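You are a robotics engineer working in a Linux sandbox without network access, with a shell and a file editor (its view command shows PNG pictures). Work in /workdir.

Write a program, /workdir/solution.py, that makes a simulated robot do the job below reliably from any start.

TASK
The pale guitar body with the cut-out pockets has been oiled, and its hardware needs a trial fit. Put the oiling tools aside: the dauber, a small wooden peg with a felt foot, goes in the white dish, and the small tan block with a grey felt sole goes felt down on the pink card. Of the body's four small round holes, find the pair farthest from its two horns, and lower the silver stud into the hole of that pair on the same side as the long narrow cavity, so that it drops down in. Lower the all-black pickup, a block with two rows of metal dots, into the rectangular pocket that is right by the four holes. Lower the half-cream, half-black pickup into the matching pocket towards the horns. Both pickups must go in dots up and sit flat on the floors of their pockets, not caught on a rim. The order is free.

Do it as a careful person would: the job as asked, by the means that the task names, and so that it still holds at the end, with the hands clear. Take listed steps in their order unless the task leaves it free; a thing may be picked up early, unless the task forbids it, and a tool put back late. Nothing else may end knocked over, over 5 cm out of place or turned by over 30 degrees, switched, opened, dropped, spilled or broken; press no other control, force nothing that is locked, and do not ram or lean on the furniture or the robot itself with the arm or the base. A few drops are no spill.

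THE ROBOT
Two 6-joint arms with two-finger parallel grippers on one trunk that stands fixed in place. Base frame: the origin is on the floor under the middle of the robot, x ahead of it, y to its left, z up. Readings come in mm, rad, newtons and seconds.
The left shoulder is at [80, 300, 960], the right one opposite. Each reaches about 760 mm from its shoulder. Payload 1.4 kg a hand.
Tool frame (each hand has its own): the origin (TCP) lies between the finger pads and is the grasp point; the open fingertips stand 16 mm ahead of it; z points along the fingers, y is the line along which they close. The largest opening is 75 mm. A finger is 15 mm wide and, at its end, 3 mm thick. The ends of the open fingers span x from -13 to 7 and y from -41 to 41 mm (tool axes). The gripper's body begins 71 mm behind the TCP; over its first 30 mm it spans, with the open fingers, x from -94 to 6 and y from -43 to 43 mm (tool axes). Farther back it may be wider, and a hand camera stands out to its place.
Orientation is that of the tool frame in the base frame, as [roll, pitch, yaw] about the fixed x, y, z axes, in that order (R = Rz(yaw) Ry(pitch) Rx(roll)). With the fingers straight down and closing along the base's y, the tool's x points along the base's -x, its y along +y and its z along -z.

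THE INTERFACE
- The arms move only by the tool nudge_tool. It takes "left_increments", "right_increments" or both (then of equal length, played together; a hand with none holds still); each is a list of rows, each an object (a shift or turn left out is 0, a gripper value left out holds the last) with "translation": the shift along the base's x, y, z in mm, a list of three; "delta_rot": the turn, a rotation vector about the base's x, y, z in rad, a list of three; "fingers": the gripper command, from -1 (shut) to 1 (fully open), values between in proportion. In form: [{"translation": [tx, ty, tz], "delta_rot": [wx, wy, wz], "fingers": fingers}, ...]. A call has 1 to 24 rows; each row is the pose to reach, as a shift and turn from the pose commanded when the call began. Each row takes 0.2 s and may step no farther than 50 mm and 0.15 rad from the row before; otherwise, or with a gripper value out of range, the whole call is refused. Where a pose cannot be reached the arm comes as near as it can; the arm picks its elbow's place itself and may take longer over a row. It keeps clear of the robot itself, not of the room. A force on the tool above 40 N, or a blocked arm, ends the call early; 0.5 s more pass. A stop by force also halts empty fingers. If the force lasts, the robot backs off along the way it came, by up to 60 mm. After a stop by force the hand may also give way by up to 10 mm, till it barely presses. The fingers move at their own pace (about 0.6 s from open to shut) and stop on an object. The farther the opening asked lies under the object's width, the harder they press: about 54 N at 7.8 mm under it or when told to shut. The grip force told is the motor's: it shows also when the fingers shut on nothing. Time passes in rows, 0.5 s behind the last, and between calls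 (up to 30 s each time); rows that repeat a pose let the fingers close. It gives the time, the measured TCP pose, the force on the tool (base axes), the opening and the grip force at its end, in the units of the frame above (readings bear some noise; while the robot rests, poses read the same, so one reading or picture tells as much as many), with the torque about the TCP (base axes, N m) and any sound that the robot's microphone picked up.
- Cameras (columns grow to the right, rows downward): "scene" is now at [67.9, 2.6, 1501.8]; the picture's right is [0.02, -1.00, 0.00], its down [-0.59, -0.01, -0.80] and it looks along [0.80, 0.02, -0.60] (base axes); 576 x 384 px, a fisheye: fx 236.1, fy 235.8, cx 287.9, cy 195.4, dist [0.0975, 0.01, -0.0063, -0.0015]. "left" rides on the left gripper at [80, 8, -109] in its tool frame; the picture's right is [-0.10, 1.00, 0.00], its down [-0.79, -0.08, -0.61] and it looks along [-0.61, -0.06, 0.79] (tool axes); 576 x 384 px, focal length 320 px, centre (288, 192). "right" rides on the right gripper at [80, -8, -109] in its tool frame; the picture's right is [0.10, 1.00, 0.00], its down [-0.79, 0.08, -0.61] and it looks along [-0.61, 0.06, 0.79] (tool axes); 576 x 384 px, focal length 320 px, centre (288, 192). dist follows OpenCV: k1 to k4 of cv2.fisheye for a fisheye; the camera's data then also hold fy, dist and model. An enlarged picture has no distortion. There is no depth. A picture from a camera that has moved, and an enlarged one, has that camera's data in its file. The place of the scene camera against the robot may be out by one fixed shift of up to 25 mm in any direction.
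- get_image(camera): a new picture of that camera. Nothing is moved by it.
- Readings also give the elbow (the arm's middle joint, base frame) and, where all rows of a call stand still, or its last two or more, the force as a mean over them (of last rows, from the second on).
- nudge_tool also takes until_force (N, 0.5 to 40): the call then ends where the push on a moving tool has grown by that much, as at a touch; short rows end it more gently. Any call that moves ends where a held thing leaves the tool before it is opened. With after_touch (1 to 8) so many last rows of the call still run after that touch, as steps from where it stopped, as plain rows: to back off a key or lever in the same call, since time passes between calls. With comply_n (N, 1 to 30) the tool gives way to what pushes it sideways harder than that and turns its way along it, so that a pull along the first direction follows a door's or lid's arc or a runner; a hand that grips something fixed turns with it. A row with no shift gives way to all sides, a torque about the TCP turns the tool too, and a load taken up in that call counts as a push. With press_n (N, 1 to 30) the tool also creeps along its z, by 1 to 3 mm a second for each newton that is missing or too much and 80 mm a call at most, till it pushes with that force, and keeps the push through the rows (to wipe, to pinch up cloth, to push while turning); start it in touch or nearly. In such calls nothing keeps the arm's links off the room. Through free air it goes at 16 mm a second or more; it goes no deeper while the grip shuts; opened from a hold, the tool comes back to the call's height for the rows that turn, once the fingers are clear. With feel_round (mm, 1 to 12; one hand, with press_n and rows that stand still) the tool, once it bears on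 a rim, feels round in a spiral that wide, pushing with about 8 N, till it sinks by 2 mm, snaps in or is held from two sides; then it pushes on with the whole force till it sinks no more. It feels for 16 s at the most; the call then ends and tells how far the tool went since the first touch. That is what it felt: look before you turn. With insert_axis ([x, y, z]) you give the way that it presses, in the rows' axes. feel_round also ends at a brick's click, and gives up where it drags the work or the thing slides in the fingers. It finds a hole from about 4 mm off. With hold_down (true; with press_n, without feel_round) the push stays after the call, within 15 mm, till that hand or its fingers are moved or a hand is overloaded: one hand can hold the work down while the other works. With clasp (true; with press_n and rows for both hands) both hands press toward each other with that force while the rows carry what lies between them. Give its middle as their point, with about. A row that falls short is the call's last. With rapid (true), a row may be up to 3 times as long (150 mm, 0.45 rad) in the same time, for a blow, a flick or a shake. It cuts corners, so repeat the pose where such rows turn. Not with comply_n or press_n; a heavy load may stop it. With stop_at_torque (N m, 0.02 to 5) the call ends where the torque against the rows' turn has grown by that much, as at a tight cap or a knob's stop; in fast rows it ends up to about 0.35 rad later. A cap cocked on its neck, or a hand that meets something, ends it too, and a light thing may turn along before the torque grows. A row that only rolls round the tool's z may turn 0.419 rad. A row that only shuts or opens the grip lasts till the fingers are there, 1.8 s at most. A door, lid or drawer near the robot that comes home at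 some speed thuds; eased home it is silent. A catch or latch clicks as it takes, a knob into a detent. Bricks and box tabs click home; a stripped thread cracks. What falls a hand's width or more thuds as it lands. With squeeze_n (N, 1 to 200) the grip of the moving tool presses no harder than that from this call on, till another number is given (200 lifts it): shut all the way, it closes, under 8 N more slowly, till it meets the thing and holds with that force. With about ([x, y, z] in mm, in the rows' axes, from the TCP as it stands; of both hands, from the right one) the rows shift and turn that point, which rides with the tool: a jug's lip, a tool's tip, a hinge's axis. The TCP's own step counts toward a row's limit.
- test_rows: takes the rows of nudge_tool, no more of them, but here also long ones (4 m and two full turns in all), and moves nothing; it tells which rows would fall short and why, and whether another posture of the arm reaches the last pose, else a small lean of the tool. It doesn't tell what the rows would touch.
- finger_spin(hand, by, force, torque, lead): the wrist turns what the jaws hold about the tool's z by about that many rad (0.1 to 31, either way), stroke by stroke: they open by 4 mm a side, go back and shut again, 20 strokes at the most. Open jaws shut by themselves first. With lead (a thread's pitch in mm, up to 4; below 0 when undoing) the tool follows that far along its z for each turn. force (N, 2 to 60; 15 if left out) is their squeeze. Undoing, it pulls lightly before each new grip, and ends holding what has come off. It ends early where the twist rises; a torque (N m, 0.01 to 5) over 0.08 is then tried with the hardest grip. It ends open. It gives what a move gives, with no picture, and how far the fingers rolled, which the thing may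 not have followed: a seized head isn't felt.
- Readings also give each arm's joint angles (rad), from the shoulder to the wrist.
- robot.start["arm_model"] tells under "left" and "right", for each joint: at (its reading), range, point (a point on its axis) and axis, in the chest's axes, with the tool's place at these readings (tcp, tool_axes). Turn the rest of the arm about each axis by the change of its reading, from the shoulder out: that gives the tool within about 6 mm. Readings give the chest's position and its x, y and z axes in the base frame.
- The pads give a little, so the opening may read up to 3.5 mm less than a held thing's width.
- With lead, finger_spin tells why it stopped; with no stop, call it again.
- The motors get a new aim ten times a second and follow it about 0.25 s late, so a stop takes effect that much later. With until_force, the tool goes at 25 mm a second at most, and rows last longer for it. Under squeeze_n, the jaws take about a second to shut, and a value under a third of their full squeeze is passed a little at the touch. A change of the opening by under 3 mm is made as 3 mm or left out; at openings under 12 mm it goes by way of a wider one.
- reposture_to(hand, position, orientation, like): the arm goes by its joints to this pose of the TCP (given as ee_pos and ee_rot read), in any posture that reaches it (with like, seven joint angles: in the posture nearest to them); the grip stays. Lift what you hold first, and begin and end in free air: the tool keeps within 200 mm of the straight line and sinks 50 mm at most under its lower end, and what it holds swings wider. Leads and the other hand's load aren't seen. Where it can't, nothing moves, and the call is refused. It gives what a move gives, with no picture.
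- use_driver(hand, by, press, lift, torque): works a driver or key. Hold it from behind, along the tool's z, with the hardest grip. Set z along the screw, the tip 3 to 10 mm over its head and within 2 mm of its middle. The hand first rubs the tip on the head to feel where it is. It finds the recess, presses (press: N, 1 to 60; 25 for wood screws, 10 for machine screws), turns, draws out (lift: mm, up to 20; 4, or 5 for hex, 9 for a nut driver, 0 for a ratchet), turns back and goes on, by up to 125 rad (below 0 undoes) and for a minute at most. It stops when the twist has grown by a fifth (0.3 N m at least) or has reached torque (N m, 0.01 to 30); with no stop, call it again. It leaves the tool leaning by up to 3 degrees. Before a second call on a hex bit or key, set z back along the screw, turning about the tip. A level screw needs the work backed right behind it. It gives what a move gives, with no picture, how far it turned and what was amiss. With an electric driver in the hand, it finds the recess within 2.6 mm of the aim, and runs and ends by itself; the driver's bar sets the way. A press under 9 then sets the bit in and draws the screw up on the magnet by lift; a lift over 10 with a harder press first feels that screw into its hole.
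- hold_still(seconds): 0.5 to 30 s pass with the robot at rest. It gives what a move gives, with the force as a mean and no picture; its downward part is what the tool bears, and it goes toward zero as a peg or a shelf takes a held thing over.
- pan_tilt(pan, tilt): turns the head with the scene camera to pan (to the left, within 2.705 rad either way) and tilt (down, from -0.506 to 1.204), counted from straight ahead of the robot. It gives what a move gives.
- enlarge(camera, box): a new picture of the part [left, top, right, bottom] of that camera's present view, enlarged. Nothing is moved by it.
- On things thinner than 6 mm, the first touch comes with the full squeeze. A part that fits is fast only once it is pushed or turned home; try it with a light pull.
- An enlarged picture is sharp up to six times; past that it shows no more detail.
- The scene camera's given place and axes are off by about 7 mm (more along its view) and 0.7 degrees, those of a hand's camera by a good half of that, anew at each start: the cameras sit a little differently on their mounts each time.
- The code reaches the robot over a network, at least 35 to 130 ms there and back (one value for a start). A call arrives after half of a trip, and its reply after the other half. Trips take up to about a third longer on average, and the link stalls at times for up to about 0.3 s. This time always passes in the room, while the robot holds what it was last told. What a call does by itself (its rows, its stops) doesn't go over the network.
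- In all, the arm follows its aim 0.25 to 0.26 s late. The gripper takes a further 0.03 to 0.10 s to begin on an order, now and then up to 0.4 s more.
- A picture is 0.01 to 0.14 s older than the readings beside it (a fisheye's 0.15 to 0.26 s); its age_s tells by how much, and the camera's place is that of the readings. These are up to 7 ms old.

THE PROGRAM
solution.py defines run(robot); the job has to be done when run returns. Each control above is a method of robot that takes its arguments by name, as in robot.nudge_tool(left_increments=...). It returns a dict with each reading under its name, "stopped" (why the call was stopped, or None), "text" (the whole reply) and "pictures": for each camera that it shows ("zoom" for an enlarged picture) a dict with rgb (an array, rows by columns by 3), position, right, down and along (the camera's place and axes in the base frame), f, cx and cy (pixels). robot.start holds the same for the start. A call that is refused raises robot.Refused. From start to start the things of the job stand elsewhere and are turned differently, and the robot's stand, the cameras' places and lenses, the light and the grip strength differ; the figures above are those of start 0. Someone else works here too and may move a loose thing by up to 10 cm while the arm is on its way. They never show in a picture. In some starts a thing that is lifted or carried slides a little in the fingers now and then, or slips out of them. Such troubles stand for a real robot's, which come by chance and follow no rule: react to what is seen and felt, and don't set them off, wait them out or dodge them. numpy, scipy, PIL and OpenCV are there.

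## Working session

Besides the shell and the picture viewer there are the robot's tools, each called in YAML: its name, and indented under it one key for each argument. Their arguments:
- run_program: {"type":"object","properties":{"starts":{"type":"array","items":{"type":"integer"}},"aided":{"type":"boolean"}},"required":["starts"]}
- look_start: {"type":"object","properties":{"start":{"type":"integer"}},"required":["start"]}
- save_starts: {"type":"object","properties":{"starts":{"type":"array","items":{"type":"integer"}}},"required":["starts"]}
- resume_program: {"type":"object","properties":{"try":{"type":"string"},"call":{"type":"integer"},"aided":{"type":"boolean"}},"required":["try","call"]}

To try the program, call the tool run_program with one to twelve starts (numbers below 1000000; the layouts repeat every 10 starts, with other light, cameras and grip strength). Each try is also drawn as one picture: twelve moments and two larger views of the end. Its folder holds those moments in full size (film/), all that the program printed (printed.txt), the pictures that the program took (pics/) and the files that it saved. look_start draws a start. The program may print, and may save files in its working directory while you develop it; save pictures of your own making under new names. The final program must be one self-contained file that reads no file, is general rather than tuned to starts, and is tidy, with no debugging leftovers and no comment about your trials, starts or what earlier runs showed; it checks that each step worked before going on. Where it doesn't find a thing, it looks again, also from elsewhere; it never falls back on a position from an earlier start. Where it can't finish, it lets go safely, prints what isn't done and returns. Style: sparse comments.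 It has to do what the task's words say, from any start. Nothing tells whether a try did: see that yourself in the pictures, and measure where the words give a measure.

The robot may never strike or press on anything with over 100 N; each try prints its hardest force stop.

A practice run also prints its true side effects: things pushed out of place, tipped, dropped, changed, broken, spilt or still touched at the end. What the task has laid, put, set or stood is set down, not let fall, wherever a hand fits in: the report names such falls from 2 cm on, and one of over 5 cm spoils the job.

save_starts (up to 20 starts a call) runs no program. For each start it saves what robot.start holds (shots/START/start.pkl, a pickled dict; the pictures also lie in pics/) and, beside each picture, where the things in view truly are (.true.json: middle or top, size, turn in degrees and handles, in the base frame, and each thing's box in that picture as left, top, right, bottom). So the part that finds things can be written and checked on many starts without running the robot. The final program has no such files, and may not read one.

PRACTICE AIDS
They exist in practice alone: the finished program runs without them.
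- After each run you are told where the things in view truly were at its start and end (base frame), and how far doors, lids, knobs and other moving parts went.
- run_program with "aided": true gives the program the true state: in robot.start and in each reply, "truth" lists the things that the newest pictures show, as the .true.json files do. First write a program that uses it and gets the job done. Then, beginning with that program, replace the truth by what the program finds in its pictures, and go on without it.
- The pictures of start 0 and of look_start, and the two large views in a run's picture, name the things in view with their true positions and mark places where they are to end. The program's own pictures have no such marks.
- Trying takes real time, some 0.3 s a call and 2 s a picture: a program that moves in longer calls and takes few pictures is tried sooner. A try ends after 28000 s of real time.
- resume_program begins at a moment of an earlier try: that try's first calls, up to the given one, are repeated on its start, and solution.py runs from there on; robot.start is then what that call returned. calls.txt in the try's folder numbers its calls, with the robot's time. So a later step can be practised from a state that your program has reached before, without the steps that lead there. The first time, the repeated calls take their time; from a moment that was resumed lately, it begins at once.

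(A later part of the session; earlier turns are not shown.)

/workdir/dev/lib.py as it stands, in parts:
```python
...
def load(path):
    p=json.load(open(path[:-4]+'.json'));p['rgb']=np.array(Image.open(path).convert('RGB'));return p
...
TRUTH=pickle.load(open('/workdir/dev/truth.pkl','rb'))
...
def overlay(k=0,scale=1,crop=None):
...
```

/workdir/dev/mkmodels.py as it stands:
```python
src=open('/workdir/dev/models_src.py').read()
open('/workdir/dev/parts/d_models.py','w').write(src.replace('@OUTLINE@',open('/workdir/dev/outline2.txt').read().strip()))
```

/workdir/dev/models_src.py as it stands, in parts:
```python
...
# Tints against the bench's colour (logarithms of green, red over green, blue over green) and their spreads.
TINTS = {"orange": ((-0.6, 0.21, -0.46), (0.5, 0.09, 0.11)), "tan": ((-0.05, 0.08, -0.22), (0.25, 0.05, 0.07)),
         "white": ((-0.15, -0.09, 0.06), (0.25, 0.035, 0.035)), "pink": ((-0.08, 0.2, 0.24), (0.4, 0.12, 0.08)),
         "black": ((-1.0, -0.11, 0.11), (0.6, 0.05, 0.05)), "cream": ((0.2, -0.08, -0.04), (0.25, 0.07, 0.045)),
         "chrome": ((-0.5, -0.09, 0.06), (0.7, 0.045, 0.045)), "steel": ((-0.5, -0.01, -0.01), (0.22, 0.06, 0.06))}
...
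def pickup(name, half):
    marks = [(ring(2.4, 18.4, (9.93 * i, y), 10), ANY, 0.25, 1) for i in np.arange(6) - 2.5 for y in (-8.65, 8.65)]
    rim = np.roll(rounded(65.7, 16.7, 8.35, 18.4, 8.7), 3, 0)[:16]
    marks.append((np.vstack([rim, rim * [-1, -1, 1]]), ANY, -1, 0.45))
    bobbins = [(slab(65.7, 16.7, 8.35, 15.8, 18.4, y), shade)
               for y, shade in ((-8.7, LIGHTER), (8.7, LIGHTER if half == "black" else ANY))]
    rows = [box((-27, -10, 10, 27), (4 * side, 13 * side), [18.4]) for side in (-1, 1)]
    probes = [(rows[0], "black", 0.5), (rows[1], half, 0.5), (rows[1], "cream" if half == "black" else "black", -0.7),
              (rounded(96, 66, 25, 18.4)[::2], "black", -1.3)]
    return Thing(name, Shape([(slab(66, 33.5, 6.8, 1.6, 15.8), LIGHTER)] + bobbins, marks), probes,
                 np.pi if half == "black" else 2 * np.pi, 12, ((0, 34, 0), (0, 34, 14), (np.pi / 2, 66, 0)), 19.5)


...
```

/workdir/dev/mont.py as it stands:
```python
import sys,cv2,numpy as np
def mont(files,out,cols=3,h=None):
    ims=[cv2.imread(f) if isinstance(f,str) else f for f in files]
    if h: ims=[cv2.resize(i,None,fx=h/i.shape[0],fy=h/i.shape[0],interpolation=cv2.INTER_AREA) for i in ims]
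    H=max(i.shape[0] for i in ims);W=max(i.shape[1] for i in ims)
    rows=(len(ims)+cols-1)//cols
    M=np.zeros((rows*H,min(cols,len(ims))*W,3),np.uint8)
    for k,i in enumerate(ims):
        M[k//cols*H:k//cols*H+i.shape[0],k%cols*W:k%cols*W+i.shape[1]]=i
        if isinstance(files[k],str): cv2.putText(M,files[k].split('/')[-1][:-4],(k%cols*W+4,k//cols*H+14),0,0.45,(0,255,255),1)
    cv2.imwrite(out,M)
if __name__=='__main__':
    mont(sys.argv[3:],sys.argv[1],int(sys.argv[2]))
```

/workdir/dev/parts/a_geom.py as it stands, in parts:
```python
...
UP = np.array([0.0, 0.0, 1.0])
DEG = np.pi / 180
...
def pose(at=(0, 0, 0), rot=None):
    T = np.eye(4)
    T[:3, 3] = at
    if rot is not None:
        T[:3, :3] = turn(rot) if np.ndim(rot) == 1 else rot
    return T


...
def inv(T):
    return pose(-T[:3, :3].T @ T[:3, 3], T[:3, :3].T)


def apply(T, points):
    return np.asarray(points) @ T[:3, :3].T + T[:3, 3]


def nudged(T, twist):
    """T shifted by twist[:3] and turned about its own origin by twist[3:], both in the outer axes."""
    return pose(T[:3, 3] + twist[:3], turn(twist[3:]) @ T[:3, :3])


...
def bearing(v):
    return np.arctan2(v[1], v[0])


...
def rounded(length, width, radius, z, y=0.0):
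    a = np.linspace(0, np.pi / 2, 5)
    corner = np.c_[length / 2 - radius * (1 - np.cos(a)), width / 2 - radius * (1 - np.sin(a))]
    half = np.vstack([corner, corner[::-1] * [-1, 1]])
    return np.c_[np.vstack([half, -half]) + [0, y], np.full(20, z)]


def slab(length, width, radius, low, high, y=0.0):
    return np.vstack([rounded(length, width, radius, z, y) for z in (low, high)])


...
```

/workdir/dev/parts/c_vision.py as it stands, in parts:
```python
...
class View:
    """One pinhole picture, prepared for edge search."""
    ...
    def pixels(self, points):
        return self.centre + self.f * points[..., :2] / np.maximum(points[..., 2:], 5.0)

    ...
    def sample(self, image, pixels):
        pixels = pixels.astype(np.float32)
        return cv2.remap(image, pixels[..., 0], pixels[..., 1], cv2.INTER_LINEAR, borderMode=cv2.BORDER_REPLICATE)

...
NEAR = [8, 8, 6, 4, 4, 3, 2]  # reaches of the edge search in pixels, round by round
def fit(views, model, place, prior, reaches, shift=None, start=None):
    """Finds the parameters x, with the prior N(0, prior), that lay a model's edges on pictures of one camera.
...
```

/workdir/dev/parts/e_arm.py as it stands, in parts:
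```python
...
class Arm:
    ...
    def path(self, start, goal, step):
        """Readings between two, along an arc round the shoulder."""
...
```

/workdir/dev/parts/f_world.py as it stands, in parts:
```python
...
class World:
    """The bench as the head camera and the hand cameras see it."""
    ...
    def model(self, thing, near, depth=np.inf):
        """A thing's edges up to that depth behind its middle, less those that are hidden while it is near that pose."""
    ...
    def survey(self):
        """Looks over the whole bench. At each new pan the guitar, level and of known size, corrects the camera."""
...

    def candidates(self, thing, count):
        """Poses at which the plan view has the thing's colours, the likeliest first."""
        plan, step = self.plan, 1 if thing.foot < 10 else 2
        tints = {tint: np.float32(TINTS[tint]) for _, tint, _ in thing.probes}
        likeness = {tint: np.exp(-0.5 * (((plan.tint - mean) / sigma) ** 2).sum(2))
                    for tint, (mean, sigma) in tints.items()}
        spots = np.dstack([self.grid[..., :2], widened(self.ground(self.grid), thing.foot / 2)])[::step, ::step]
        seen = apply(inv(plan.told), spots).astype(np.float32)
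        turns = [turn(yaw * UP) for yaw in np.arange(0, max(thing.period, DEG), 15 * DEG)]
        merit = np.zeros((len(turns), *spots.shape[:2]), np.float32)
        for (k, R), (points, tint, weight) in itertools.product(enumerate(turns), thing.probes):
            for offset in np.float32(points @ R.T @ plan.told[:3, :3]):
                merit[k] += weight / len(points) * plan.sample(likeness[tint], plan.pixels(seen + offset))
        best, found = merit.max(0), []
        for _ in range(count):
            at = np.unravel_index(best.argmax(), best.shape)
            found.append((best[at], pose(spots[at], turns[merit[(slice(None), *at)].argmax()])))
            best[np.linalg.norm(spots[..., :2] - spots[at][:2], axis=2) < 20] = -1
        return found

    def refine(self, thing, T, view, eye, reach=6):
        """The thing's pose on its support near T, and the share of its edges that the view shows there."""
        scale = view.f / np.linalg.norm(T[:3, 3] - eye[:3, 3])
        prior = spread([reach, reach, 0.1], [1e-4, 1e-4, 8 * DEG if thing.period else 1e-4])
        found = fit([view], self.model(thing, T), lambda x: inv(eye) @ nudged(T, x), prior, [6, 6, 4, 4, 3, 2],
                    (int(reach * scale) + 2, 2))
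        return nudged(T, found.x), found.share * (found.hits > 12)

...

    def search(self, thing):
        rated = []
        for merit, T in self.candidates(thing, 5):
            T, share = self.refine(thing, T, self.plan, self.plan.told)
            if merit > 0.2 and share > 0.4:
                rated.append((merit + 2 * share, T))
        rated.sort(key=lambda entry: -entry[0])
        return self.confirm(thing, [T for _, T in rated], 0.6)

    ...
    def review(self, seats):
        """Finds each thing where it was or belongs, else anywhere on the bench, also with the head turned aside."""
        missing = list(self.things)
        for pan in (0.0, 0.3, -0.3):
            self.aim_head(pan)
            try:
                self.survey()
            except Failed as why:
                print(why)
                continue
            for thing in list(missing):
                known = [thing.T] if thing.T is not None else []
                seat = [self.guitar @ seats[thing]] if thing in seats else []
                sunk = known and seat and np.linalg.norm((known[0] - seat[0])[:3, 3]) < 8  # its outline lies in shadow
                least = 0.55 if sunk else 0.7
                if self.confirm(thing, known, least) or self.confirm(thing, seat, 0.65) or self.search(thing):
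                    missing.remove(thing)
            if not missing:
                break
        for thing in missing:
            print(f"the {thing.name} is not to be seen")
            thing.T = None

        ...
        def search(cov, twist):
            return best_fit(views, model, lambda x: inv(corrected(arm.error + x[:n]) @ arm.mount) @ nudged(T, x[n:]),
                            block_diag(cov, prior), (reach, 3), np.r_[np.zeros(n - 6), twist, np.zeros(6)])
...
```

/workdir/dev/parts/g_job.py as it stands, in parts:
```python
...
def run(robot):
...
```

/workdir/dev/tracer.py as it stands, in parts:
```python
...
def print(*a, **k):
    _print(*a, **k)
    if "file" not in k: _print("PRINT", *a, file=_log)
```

View /workdir/runs/041_start66/film.png

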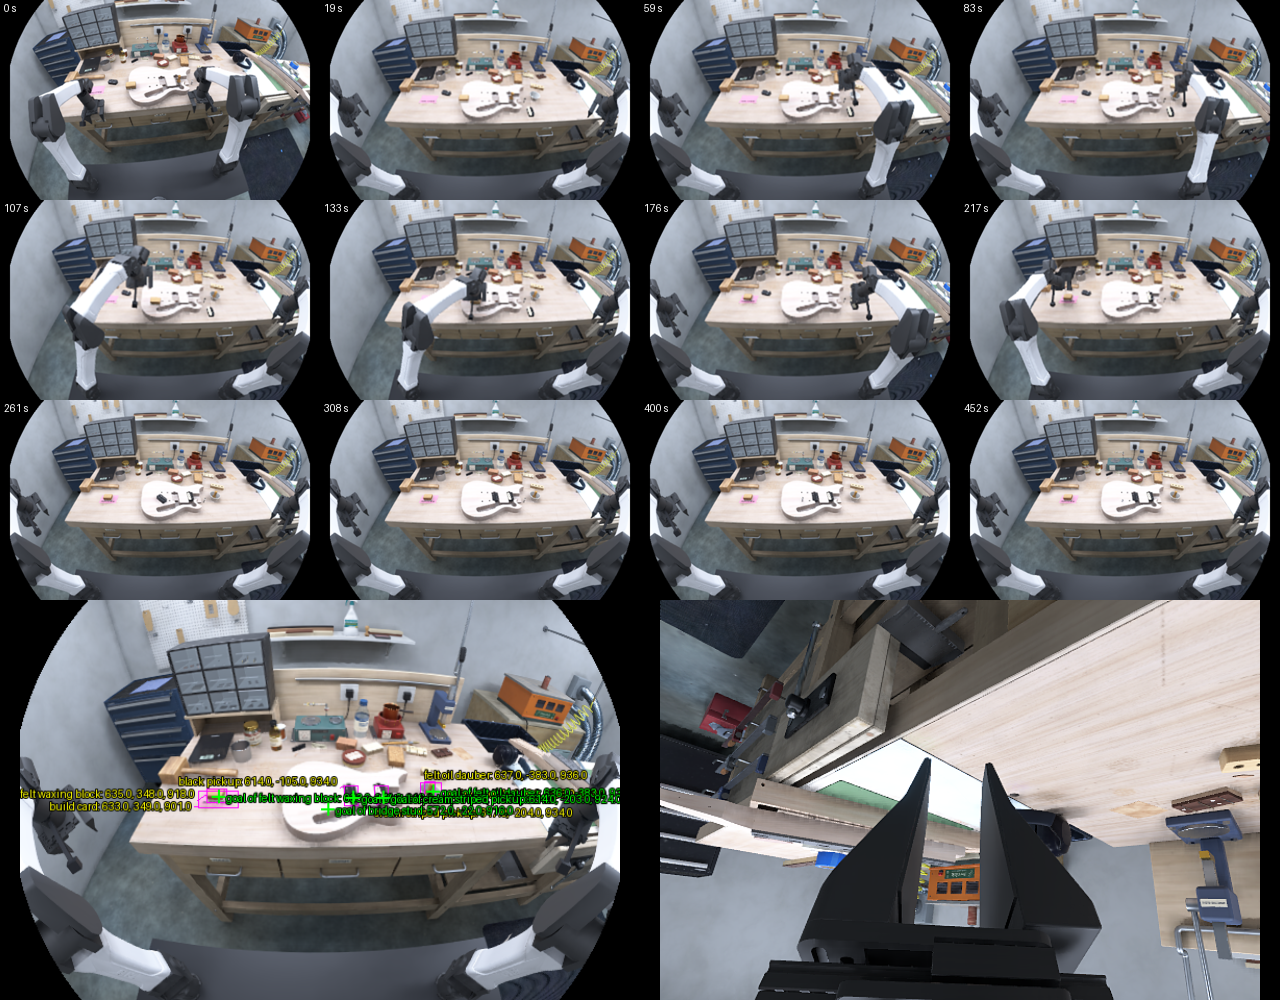

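```bash
cd /workdir/dev; cat > t22.py <<'E'
from lib import *
import lib
def world(run):
    w=World(None);Z=zooms4(run);w.take_tiles=lambda:[View(z) for z in Z];w.survey();return w
def zooms4(run): return [load(f) for f in sorted(glob.glob(f'/workdir/runs/{run}/pics/*_zoom.png'))[:4]]
if __name__=='__main__':
    w=world(sys.argv[1]);th=w.things[int(sys.argv[2])];ims=[]
    for merit,T in w.candidates(th,5):
        T2,share=w.refine(th,T,w.plan,w.plan.told)
        print('%.2f %.2f'%(merit,share),T[:3,3],bearing(T[:,0])/DEG,T2[:3,3],bearing(T2[:,0])/DEG)
        ims.append(overlay(0,4,True))
    cv2.imwrite('/workdir/m.png',w.plan.rgb[::-1,::-1,::-1]);mont(ims,'/workdir/m1.png',3)
E
python3 t22.py 041_start64 2
```

```text
0.43 0.32 [ 516. -236.  900.] 180.0 [ 515.44 -231.28  900.  ] -179.55176038366005
0.41 0.30 [ 908. -300.  900.] 74.99999999999999 [ 912.01 -297.44  900.  ] 75.68232304658423
0.41 0.32 [ 904. -320.  900.] 74.99999999999999 [ 907.58 -315.62  900.  ] 76.1308315887612
0.41 0.23 [ 888. -296.  900.] -105.00000000000004 [ 890.79 -299.84  900.  ] -104.16369270000965
0.40 0.18 [ 884. -316.  900.] -105.00000000000004 [ 887.11 -311.91  900.  ] -104.27896284901331
```

View /workdir/m.png

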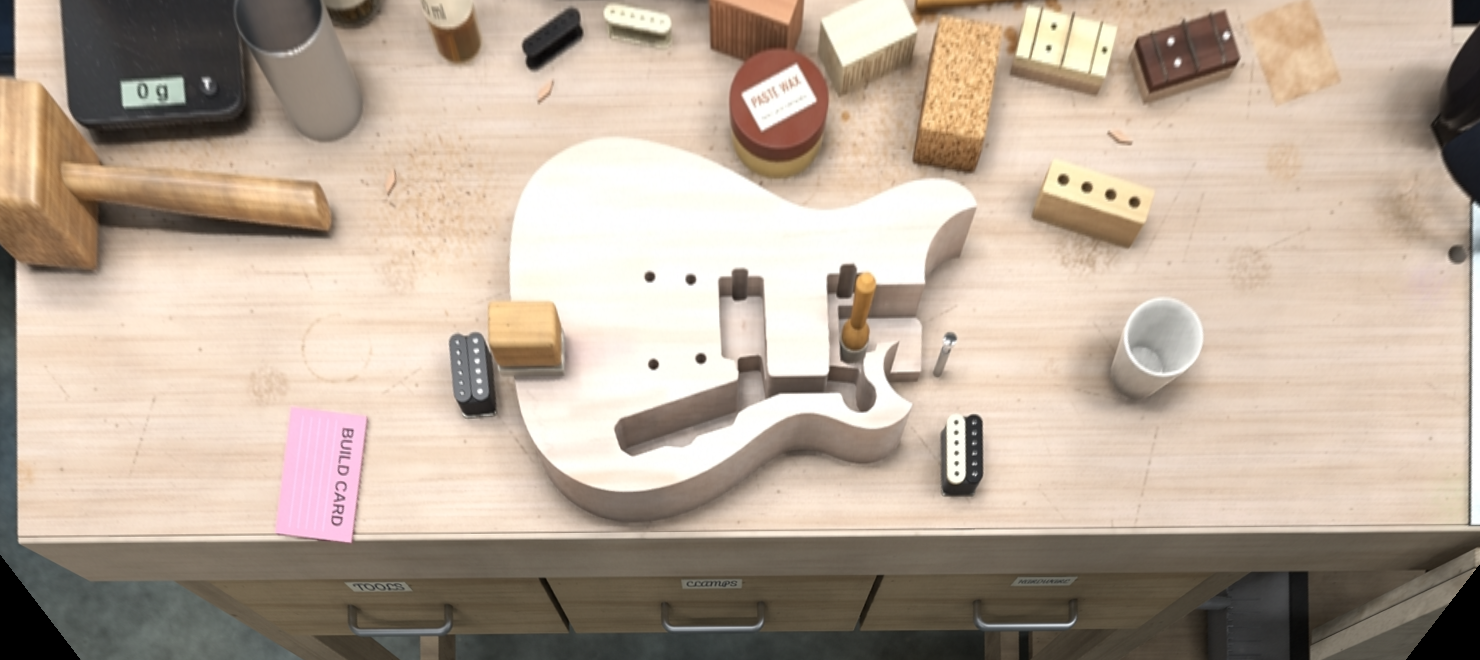

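```bash
cd /workdir/dev; cat > mkplans.py <<'E'
from t22 import *
import multiprocessing as mp
cv2.setNumThreads(1)
def one(run):
    n=int(run.split('start')[1]);out=f'/workdir/dev/plans/{n}.pkl'
    if os.path.exists(out): return
    try: w=world(run)
    except Exception as e: print(run,e);return
    p=w.plan
    pickle.dump(dict(run=run,png=cv2.imencode('.png',p.rgb)[1].tobytes(),f=p.f,c=p.centre,told=p.told,guitar=w.guitar),open(out,'wb'))
if __name__=='__main__':
    os.makedirs('plans',exist_ok=True)
    runs={}
    for d in sorted(glob.glob('/workdir/runs/0[3-9]*')):
        if os.path.exists(d+'/trace.txt') and len(glob.glob(d+'/pics/*zoom.png'))>4: runs[d.split('start')[1]]=d.split('/')[-1]
    print(len(runs))
    with mp.Pool() as P: P.map(one,list(runs.values()),1)
E
time python3 mkplans.py; ls plans | wc -l; python3 -c "
import pickle;T=pickle.load(open('truth.pkl','rb'));print(type(T),list(T)[:30]);k=list(T)[0];print(T[k] if not isinstance(T[k],dict) else {a:b for a,b in list(T[k].items())[:3]}, list(T[k]))"
```

```text
42
42
<class 'dict'> [0, 1, 2, 3, 4, 5, 6, 7, 8, 9]
{'lower tailpiece hole': {'name': 'lower tailpiece hole', 'top': [572.0, 28.0, 916.0], 'size': [10.0, 10.0], 'yaw': -15.0}, 'felt oil dauber': {'name': 'felt oil dauber', 'centre': [614.0, -163.0, 943.0], 'size': [28.0, 27.0, 64.0], 'yaw': -90.0, 'tilt': 0, 'foot_top_z': [911.0, 975.0], 'box': [336, 222, 345, 240]}, 'white oil dish': {'name': 'white oil dish', 'centre': [670.0, -356.0, 918.0], 'size': [74.0, 72.0, 37.0], 'yaw': 178.0, 'tilt': 0, 'foot_top_z': [900.0, 937.0], 'box': [380, 213, 396, 232]}} ['lower tailpiece hole', 'felt oil dauber', 'white oil dish', 'felt waxing block', 'build card', 'black pickup', 'bridge pickup pocket', 'cream striped pickup', 'neck pickup pocket', 'tool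 drawer', 'hardware drawer', 'drilled stud holder', 'guitar body', 'clamp drawer', 'bridge stud']
real	0m40.787s
user	1m17.460s
sys	0m1.162s
```

```bash
cd /workdir/dev; cat > t23.py <<'E'
from lib import *
import multiprocessing as mp
cv2.setNumThreads(1)
NAMES=['felt oil dauber','felt waxing block','cream striped pickup','black pickup','bridge stud','white oil dish','build card']
def planworld(n,gain=1,gamma=1):
    d=pickle.load(open(f'/workdir/dev/plans/{n}.pkl','rb'));w=World(None);w.guitar=d['guitar'];t=d['told']
    rgb=cv2.imdecode(np.frombuffer(d['png'],np.uint8),1)
    rgb=np.uint8(np.clip(255*(rgb/255*gain)**gamma,0,255))
    v=View(dict(rgb=rgb,f=d['f'],cx=d['c'][0]+.5,cy=d['c'][1]+.5,position=t[:3,3],right=t[:3,0],down=t[:3,1],along=t[:3,2]))
    logs = np.log(cv2.GaussianBlur(v.rgb.astype(np.float32), (0, 0), 0.8) + 8)
    tint = np.dstack([logs[..., 1], logs[..., 0] - logs[..., 1], logs[..., 2] - logs[..., 1]])
    v.tint = tint - np.median(tint[140:420:4, 140:-140:4], (0, 1));w.plan=v
    tr=TRUTH[n%10];off=w.guitar[:2,3]-np.array(tr['guitar body']['centre'][:2])
    truth=[np.array(tr[k]['centre'][:2])+off for k in NAMES]
    return w,truth
def one(n):
    w,truth=planworld(n);out=[]
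    for th,xy in zip(w.things,truth):
        rows=[]
        for merit,T in w.candidates(th,5):
            T2,share=w.refine(th,T,w.plan,w.plan.told);rows.append((np.linalg.norm(T2[:2,3]-xy)<7,merit,share))
        t=[(i,r[1],r[2]) for i,r in enumerate(rows) if r[0]];f=max([r[1:] for r in rows if not r[0]],key=lambda r:r[0]+2*r[1])
        out.append((*(t[0] if t else (9,0,0)),*f))
    return out
if __name__=='__main__':
    ns=sorted(int(f[:-4]) for f in os.listdir('plans'))
    with mp.Pool() as P: R=np.array(P.map(one,ns,1))
    for k,name in enumerate(NAMES):
        r=R[:,k];print(name,'rank>0:',[(n,int(x)) for n,x in zip(ns,r[:,0]) if x>0],'\n  merit',np.sort(r[:,1])[:6],'med %.2f'%np.median(r[:,1]),'share',np.sort(r[:,2])[:6],'\n  false merit',np.sort(r[:,3])[::-1][:4],'share',np.sort(r[:,4])[::-1][:4])
E
time python3 t23.py
```

```text
felt oil dauber rank>0: [(21, 1), (28, 1), (30, 1), (33, 1), (43, 1), (44, 1)] 
  merit [0.85 0.85 0.86 0.86 0.88 0.88] med 0.91 share [0.64 0.67 0.75 0.79 0.8  0.81] 
  false merit [0.95 0.93 0.92 0.9 ] share [0.78 0.7  0.64 0.63]
felt waxing block rank>0: [] 
  merit [0.89 0.9  0.91 0.91 0.91 0.91] med 0.95 share [0.53 0.61 0.64 0.65 0.75 0.76] 
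  false merit [0.76 0.73 0.72 0.72] share [0.75 0.75 0.7  0.67]
cream striped pickup rank>0: [(46, 1), (64, 9)] 
  merit [0.   0.46 0.47 0.57 0.59 0.6 ] med 0.78 share [0.   0.81 0.83 0.84 0.84 0.84] 
  false merit [0.64 0.62 0.61 0.6 ] share [0.6  0.58 0.57 0.57]
black pickup rank>0: [(34, 1), (43, 1), (50, 1), (60, 1), (64, 1)] 
  merit [0.59 0.64 0.64 0.68 0.68 0.68] med 0.77 share [0.53 0.56 0.69 0.79 0.83 0.84] 
  false merit [0.8  0.69 0.69 0.68] share [0.58 0.54 0.54 0.53]
bridge stud rank>0: [] 
  merit [0.69 0.71 0.73 0.74 0.74 0.75] med 0.77 share [0.91 0.91 0.94 0.94 0.94 0.94] 
  false merit [0.5  0.49 0.49 0.49] share [0.83 0.65 0.65 0.63]
white oil dish rank>0: [] 
  merit [0.87 0.89 0.9  0.9  0.9  0.9 ] med 0.92 share [0.9  0.9  0.9  0.91 0.91 0.91] 
  false merit [0.63 0.61 0.6  0.6 ] share [0.31 0.31 0.27 0.25]
build card rank>0: [(42, 9)] 
  merit [0.   0.7  0.72 0.73 0.73 0.74] med 0.84 share [0.   0.99 0.99 0.99 0.99 0.99] 
  false merit [0.93 0.65 0.65 0.65] share [0.99 0.58 0.57 0.57]
real	1m22.492s
user	2m42.788s
sys	0m0.539s
```

```bash
cd /workdir/dev; cat > t24.py <<'E'
from t23 import *
def one(n):
    w,truth=planworld(n);out=[]
    for th,xy in zip(w.things,truth):
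        rows=[]
        for merit,T in w.candidates(th,5):
            T2,share=w.refine(th,T,w.plan,w.plan.told);rows.append((np.linalg.norm(T2[:2,3]-xy)<7,merit,share,overlay(0,3,True) if len(LAST[1](LAST[0][0],LAST[2]).points)>2 else None))
        t=max([r for r in rows if r[0]],key=lambda r:r[1]+2*r[2],default=None);f=max([r for r in rows if not r[0]],key=lambda r:r[1]+2*r[2])
        if t: out.append((t[1]+2*t[2]-f[1]-2*f[2],n,th.name,t,f))
    return out
if __name__=='__main__':
    ns=sorted(int(f[:-4]) for f in os.listdir('plans'))
    with mp.Pool() as P: R=sorted(sum(P.map(one,ns,1),[]),key=lambda r:r[0])
    ims=[]
    for r in R[:24]: print('%.2f'%r[0],r[1],r[2],'true %.2f %.2f'%r[3][1:3],'false %.2f %.2f'%r[4][1:3])
    for r in R[:12]: ims+=[r[3][3],r[4][3]]
    mont(ims,'/workdir/m.png',6,300)
E
python3 t24.py
```

```text
0.29 33 dauber true 0.85 0.97 false 0.93 0.78
0.35 43 dauber true 0.86 0.90 false 0.92 0.70
0.47 38 felt block true 0.92 0.64 false 0.63 0.55
0.47 42 felt block true 0.96 0.53 false 0.69 0.42
0.51 21 dauber true 0.90 0.90 false 0.95 0.63
0.56 28 dauber true 0.86 0.87 false 0.90 0.57
0.57 50 felt block true 0.97 0.61 false 0.64 0.49
0.58 39 dauber true 0.93 0.80 false 0.89 0.53
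0.59 36 dauber true 0.91 0.88 false 0.83 0.62
0.59 34 stud true 0.77 0.94 false 0.40 0.83
0.60 44 dauber true 0.88 0.93 false 0.90 0.62
0.61 33 felt block true 0.93 0.89 false 0.61 0.75
0.63 56 dauber true 0.92 0.89 false 0.87 0.60
0.63 63 dauber true 0.90 0.95 false 0.90 0.64
0.65 56 felt block true 0.91 0.65 false 0.68 0.44
0.70 34 felt block true 0.95 0.84 false 0.73 0.60
0.75 35 felt block true 0.97 0.78 false 0.63 0.58
0.76 65 dauber true 0.94 0.79 false 0.85 0.45
0.77 47 dauber true 0.89 0.82 false 0.67 0.55
0.77 54 cream and black pickup true 0.57 0.89 false 0.43 0.57
0.78 36 cream and black pickup true 0.59 0.89 false 0.45 0.57
0.78 23 cream and black pickup true 0.75 0.86 false 0.56 0.57
0.79 58 felt block true 0.95 0.94 false 0.64 0.70
0.79 56 cream and black pickup true 0.73 0.84 false 0.55 0.54
```

View /workdir/m.png

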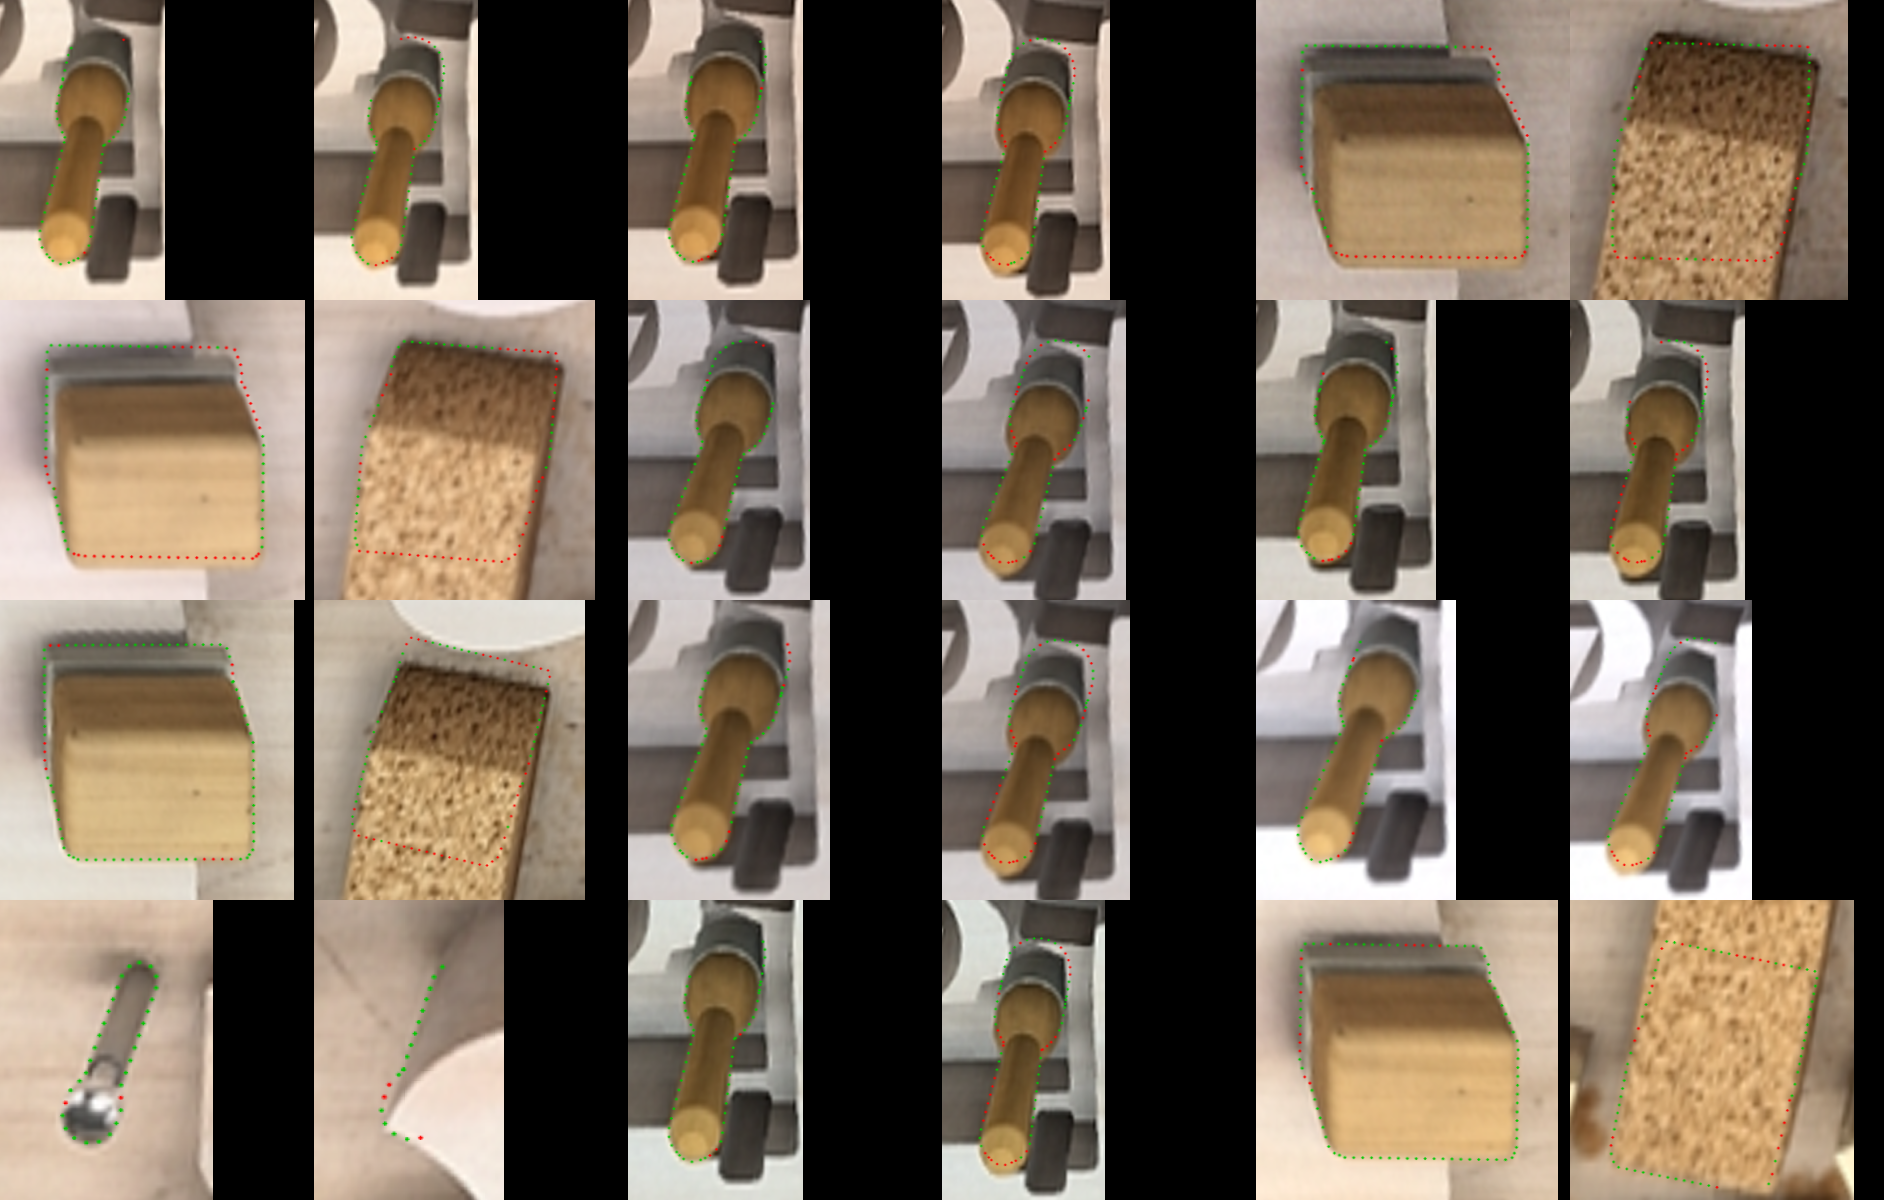

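```bash
cd /workdir/dev; cat > t25.py <<'E'
from t23 import *
def one(n):
    w,truth=planworld(n);out={}
    for th,xy,nm in zip(w.things,truth,NAMES):
        z={'dauber':911,'felt block':942}.get(th.name,900)
        yaw=(TRUTH[n%10][nm]['yaw']+90)*DEG if 'pickup' in nm or 'block' in nm else TRUTH[n%10][nm]['yaw']*DEG
        best=None
        for dy in (0,90,180,270):
            T=pose((*xy,z),(yaw+dy*DEG)*UP)
            T,share=w.refine(th,T,w.plan,w.plan.told)
            vals=[(tint,w.plan.sample(w.plan.tint,w.plan.pixels(apply(inv(w.plan.told)@T,pts))[None])[0]) for pts,tint,wt in th.probes if wt>0]
            sc=share+(vals[1][1][:,0].mean()*.1 if 'cream' in nm else 0)
            if best is None or sc>best[0]: best=sc,vals
        for tint,v in best[1]: out[th.name[:5],tint]=np.median(v,0)
    out['bench','rgb']=np.median(w.plan.rgb[140:420:4,140:-140:4],(0,1))
    return out
if __name__=='__main__':
    ns=sorted(int(f[:-4]) for f in os.listdir('plans'))
    with mp.Pool() as P: R=P.map(one,ns,1)
    for k in R[0]:
        v=np.array([r[k] for r in R]);print(k,'min',v.min(0),'med',np.median(v,0),'max',v.max(0),TINTS.get(k[1]))
    print([(n,r['cream','cream'].round(2).tolist(),r['bench','rgb'].tolist()) for n,r in zip(ns,R) if n in (46,64,54,36)])
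E
python3 t25.py
```

```text
('daube', 'orange') min [-0.9   0.22 -0.5 ] med [-0.8   0.24 -0.48] max [-0.72  0.26 -0.44] ((-0.6, 0.21, -0.46), (0.5, 0.09, 0.11))
('felt ', 'tan') min [-0.12  0.09 -0.26] med [-0.09  0.09 -0.23] max [-0.04  0.1  -0.22] ((-0.05, 0.08, -0.22), (0.25, 0.05, 0.07))
('cream', 'black') min [-1.45 -0.12  0.09] med [-1.37 -0.1   0.12] max [-1.27 -0.05  0.13] ((-1.0, -0.11, 0.11), (0.6, 0.05, 0.05))
('cream', 'cream') min [ 0.14 -0.1  -0.05] med [ 0.23 -0.06 -0.04] max [ 0.26 -0.04  0.05] ((0.2, -0.08, -0.04), (0.25, 0.07, 0.045))
('black', 'black') min [-0.93 -0.11  0.11] med [-0.63 -0.11  0.11] max [-0.44 -0.09  0.12] ((-1.0, -0.11, 0.11), (0.6, 0.05, 0.05))
('stud', 'steel') min [-0.51 -0.02 -0.01] med [-0.47 -0.01  0.  ] max [-0.43  0.01  0.01] ((-0.5, -0.01, -0.01), (0.22, 0.06, 0.06))
('stud', 'chrome') min [-0.76 -0.12  0.06] med [-0.69 -0.1   0.08] max [-0.6  -0.07  0.1 ] ((-0.5, -0.09, 0.06), (0.7, 0.045, 0.045))
('white', 'white') min [-0.18 -0.09  0.06] med [-0.11 -0.09  0.06] max [-0.08 -0.08  0.06] ((-0.15, -0.09, 0.06), (0.25, 0.035, 0.035))
('pink ', 'pink') min [-0.16  0.14  0.23] med [-0.13  0.29  0.24] max [-0.07  0.32  0.25] ((-0.08, 0.2, 0.24), (0.4, 0.12, 0.08))
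('bench', 'rgb') min [169. 154. 139.] med [197.5 177.5 164.5] max [242. 219. 218.] None
[(36, [0.14000000059604645, -0.03999999910593033, 0.009999999776482582], [230.0, 219.0, 218.0]), (46, [0.20000000298023224, -0.09000000357627869, 0.009999999776482582], [218.0, 194.0, 175.0]), (54, [0.20999999344348907, -0.10000000149011612, -0.009999999776482582], [229.0, 199.0, 175.0]), (64, [0.15000000596046448, -0.09000000357627869, 0.05000000074505806], [242.0, 217.0, 199.0])]
```

```bash
cd /workdir/dev; cat > ed.py <<'E'
def sub(p,*pairs):
    s=open(p).read()
    for a,b in pairs:
        assert s.count(a)==1,(s.count(a),a)
        s=s.replace(a,b)
    open(p,'w').write(s)
E
python3 - <<'E'
from ed import sub
sub('models_src.py',('"cream": ((0.2, -0.08, -0.04), (0.25, 0.07, 0.045))','"cream": ((0.2, -0.07, -0.01), (0.25, 0.08, 0.09))'),
 ('"orange": ((-0.6, 0.21, -0.46)','"orange": ((-0.7, 0.22, -0.46)'))
sub('parts/f_world.py',('''    def candidates(self, thing, count):
        """Poses at which the plan view has the thing's colours, the likeliest first."""''','''    def candidates(self, thing, leeway):
        """Poses at which the plan view has the thing's colours, the likeliest first."""'''),
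 ("((plan.tint - mean) / sigma) ** 2","((plan.tint - mean) / (leeway * sigma)) ** 2"),
 ("for _ in range(count):","for _ in range(16):"),("axis=2) < 20] = -1","axis=2) < 11] = -1"),
 ('''        found = fit([view], self.model(thing, T), lambda x: inv(eye) @ nudged(T, x), prior, [6, 6, 4, 4, 3, 2],
                    (int(reach * scale) + 2, 2))
''','''        fits = [fit([view], self.model(thing, T), lambda x: inv(eye) @ nudged(T, x), prior, reaches, shift)
                for reaches, shift in ((NEAR[2:], (int(reach * scale) + 2, 2)), (NEAR[2:], None), (NEAR[4:], None))]
        found = max(fits, key=lambda one: one.hits)
'''),
 ('''    def search(self, thing):
        rated = []
        for merit, T in self.candidates(thing, 5):''','''    def search(self, thing, leeway):
        rated = []
        for merit, T in self.candidates(thing, leeway):'''),
 ("[T for _, T in rated], 0.6)","[T for rating, T in rated if rating > rated[0][0] - 0.3], 0.6)"),
 ("for pan in (0.0, 0.3, -0.3):","for pan, leeway in ((0.0, 1), (0.3, 1.4), (-0.3, 1.8)):"),
 ("self.search(thing):","self.search(thing, leeway):"))
E
python3 mkmodels.py; cat > t26.py <<'E'
from t23 import *
def one(job):
    n,gain,gamma,lee=job
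    w,truth=planworld(n,gain,gamma);out=[]
    for th,xy in zip(w.things,truth):
        if n==42 and 'card' in th.name: continue
        rows=[]
        for merit,T in w.candidates(th,lee):
            T2,share=w.refine(th,T,w.plan,w.plan.told);d=np.linalg.norm(T2[:2,3]-xy);rows.append((d,merit,share))
        key=lambda r:r[1]+2*r[2]
        t=max([r for r in rows if r[0]<7],key=key,default=(0,0,0));f=max([r for r in rows if r[0]>=7],key=key,default=(0,0,0))
        out.append((key(t)-key(f),n,th.name[:6],t,f))
    return out
if __name__=='__main__':
    ns=sorted(int(f[:-4]) for f in os.listdir('plans'))[::int(sys.argv[4])]
    with mp.Pool() as P: R=sorted(sum(P.map(one,[(n,*map(float,sys.argv[1:4])) for n in ns],1),[]),key=lambda r:r[0])
    for r in R[:10]: print('%.2f'%r[0],r[1],r[2],'true %.1f %.2f %.2f'%r[3],'false %.0f %.2f %.2f'%r[4])
    print('low share',sorted([(round(r[3][2],2),r[1],r[2]) for r in R])[:8])
E
time python3 t26.py 1 1 1 1; python3 t26.py 1.2 1 1 3;  python3 t26.py 1 1 1.8 4
```

```text
-0.24 44 black  true 1.6 0.75 0.54 false 11 0.58 0.74
0.20 23 black  true 4.1 0.73 0.57 false 23 0.59 0.54
0.21 31 dauber true 0.9 0.85 0.82 false 19 0.93 0.67
0.22 63 black  true 3.7 0.70 0.63 false 17 0.58 0.58
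0.27 53 black  true 2.8 0.72 0.56 false 9 0.46 0.55
0.34 65 dauber true 1.5 0.94 0.84 false 19 0.94 0.67
0.37 47 cream  true 2.3 0.74 0.85 false 8 0.61 0.73
0.39 36 dauber true 1.3 0.93 0.86 false 20 0.89 0.68
0.40 58 dauber true 1.0 0.85 0.83 false 18 0.93 0.59
0.42 43 dauber true 1.4 0.90 0.86 false 19 0.94 0.63
low share [(0.5, 43, 'black '), (0.54, 44, 'black '), (0.56, 53, 'black '), (0.57, 23, 'black '), (0.62, 50, 'felt b'), (0.63, 63, 'black '), (0.65, 56, 'felt b'), (0.72, 66, 'felt b')]
-1.34 64 cream  true 0.0 0.00 0.00 false 565 0.30 0.52
-1.30 46 cream  true 0.0 0.00 0.00 false 571 0.53 0.38
-1.24 64 stud true 0.0 0.00 0.00 false 607 0.27 0.48
-1.17 40 black  true 0.0 0.00 0.00 false 560 0.36 0.40
-0.97 64 white  true 0.0 0.00 0.00 false 337 0.26 0.36
-0.94 64 black  true 0.0 0.00 0.00 false 466 0.30 0.32
-0.93 34 cream  true 0.0 0.00 0.00 false 515 0.44 0.24
-0.77 40 cream  true 0.0 0.00 0.00 false 305 0.37 0.20
-0.67 40 white  true 0.0 0.00 0.00 false 866 0.25 0.21
0.30 31 dauber true 0.9 0.85 0.86 false 19 0.94 0.67
low share [(0, 34, 'cream '), (0, 40, 'black '), (0, 40, 'cream '), (0, 40, 'white '), (0, 46, 'cream '), (0, 64, 'black '), (0, 64, 'cream '), (0, 64, 'stud')]
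-0.19 28 black  true 6.0 0.52 0.41 false 18 0.58 0.48
0.24 65 dauber true 0.9 0.91 0.81 false 19 0.96 0.67
0.28 53 black  true 2.7 0.61 0.52 false 20 0.42 0.48
0.34 28 dauber true 0.9 0.90 0.81 false 18 0.95 0.62
0.43 57 dauber true 1.2 0.92 0.83 false 19 0.96 0.59
0.45 61 black  true 4.1 0.67 0.47 false 877 0.50 0.33
0.45 41 black  true 5.4 0.68 0.42 false 884 0.50 0.29
0.47 33 black  true 3.6 0.64 0.48 false 282 0.46 0.34
0.49 45 dauber true 1.5 0.92 0.85 false 20 0.95 0.59
0.51 45 black  true 1.2 0.62 0.94 false 9 0.48 0.76
low share [(0.41, 28, 'black '), (0.42, 41, 'black '), (0.47, 61, 'black '), (0.48, 33, 'black '), (0.52, 53, 'black '), (0.67, 49, 'black '), (0.81, 28, 'dauber'), (0.81, 65, 'dauber')]
real	2m52.634s
user	5m34.486s
sys	0m0.660s
```

```bash
cd /workdir/dev; python3 - <<'E'
from ed import sub
sub('models_src.py',('''    probes = [(rows[0], "black", 0.5), (rows[1], half, 0.5), (rows[1], "cream" if half == "black" else "black", -0.7),
              (rounded(96, 66, 25, 18.4)[::2], "black", -1.3)]
''','''    if half == "black":
        probes = [(slab(60, 28, 7, 4, 18.4)[::2], "black", 1), (np.vstack(rows), "cream", -0.7)]
    else:
        probes = [(rows[0], "black", 0.5), (rows[1], "cream", 0.5), (rows[1], "black", -0.7)]
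    probes.append((rounded(96, 66, 25, 9)[::2], "black", -1.3))
'''))
E
python3 mkmodels.py; sed -i 's/        if n==42 and/        if os.environ.get("ONLY","") not in th.name: continue\n        if n==42 and/' t26.py; export ONLY=pickup; time python3 t26.py 1 1 1 1; python3 t26.py 1 1 1.8 2; ONLY= python3 t26.py 1.2 1 1.8 3
```

```text
0.45 47 cream  true 2.3 0.74 0.85 false 8 0.53 0.73
0.45 28 cream  true 1.2 0.80 0.86 false 9 0.58 0.75
0.48 43 black  true 2.3 0.45 0.55 false 13 0.33 0.37
0.50 56 cream  true 1.1 0.74 0.85 false 9 0.53 0.70
0.51 23 cream  true 1.6 0.76 0.86 false 8 0.59 0.69
0.51 58 cream  true 1.0 0.76 0.83 false 9 0.57 0.67
0.52 33 cream  true 3.2 0.78 0.87 false 13 0.54 0.73
0.52 54 cream  true 1.6 0.68 0.89 false 8 0.53 0.71
0.55 37 cream  true 0.7 0.76 0.87 false 10 0.50 0.72
0.55 31 cream  true 0.9 0.77 0.84 false 9 0.58 0.66
low share [(0.55, 33, 'black '), (0.55, 43, 'black '), (0.56, 53, 'black '), (0.57, 23, 'black '), (0.63, 63, 'black '), (0.83, 40, 'black '), (0.83, 56, 'black '), (0.83, 58, 'cream ')]
0.48 28 cream  true 1.2 0.64 0.86 false 9 0.40 0.75
0.48 43 black  true 2.3 0.38 0.55 false 957 0.43 0.28
0.52 53 black  true 2.8 0.44 0.56 false 958 0.39 0.33
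0.55 33 cream  true 3.2 0.64 0.87 false 13 0.36 0.74
0.56 23 cream  true 1.6 0.63 0.86 false 8 0.41 0.69
0.56 23 black  true 4.1 0.45 0.57 false 276 0.43 0.30
0.65 37 cream  true 0.7 0.56 0.87 false 10 0.45 0.60
0.71 33 black  true 4.8 0.43 0.55 false 265 0.32 0.26
0.72 63 black  true 3.7 0.45 0.63 false 956 0.37 0.31
0.75 57 cream  true 0.9 0.60 0.85 false 10 0.44 0.56
low share [(0.55, 33, 'black '), (0.55, 43, 'black '), (0.56, 53, 'black '), (0.57, 23, 'black '), (0.63, 63, 'black '), (0.85, 31, 'cream '), (0.85, 47, 'cream '), (0.85, 55, 'cream ')]
-1.58 64 stud true 0.0 0.00 0.00 false 292 0.31 0.64
-1.40 34 cream  true 0.0 0.00 0.00 false 403 0.41 0.50
-1.39 46 cream  true 0.0 0.00 0.00 false 578 0.55 0.42
-1.33 40 cream  true 0.0 0.00 0.00 false 402 0.48 0.42
-1.06 64 cream  true 0.0 0.00 0.00 false 405 0.34 0.36
-1.01 40 black  true 0.0 0.00 0.00 false 261 0.33 0.34
-0.99 34 black  true 0.0 0.00 0.00 false 285 0.30 0.34
-0.95 64 black  true 0.0 0.00 0.00 false 462 0.31 0.32
0.34 31 dauber true 0.9 0.92 0.86 false 19 0.96 0.67
0.39 43 dauber true 1.5 0.92 0.90 false 19 0.96 0.68
low share [(0, 34, 'black '), (0, 34, 'cream '), (0, 40, 'black '), (0, 40, 'cream '), (0, 46, 'cream '), (0, 64, 'black '), (0, 64, 'cream '), (0, 64, 'stud')]
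real	1m55.669s
user	3m44.176s
sys	0m0.656s
```

```bash
cd /workdir/dev; cat > t27.py <<'E'
from t23 import *
ims=[]
for n in (23,33,43):
    w,truth=planworld(n);th=w.things[3]
    c=[(m,T) for m,T in w.candidates(th,1) if np.linalg.norm(T[:2,3]-truth[3])<15]
    print([(round(float(m),2),T[:2,3]-truth[3],bearing(T[:,0])/DEG) for m,T in c],TRUTH[3]['black pickup'])
    T,share=w.refine(th,c[0][1],w.plan,w.plan.told);ims.append(overlay(0,4,True))
w,truth=planworld(46,1.2);ims.append(cv2.resize(w.plan.rgb[::-1,::-1,::-1],None,fx=.5,fy=.5))
mont(ims,'/workdir/m.png',4,400)
E
python3 t27.py
```

```text
[(0.51, array([-5.48, -1.89]), np.float64(14.999999999999998)), (0.39, array([6.52, 6.11]), np.float64(14.999999999999998))] {'name': 'black pickup', 'centre': [597, 404, 910], 'yaw': 96, 'foot_top_z': [900, 919]}
[(0.52, array([ 2.47, -2.01]), np.float64(14.999999999999998)), (0.35, array([-1.53,  9.99]), np.float64(0.0))] {'name': 'black pickup', 'centre': [597, 404, 910], 'yaw': 96, 'foot_top_z': [900, 919]}
[(0.45, array([ 1.75, -1.84]), np.float64(14.999999999999998)), (0.3, array([-2.25, 10.16]), np.float64(165.0))] {'name': 'black pickup', 'centre': [597, 404, 910], 'yaw': 96, 'foot_top_z': [900, 919]}
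```

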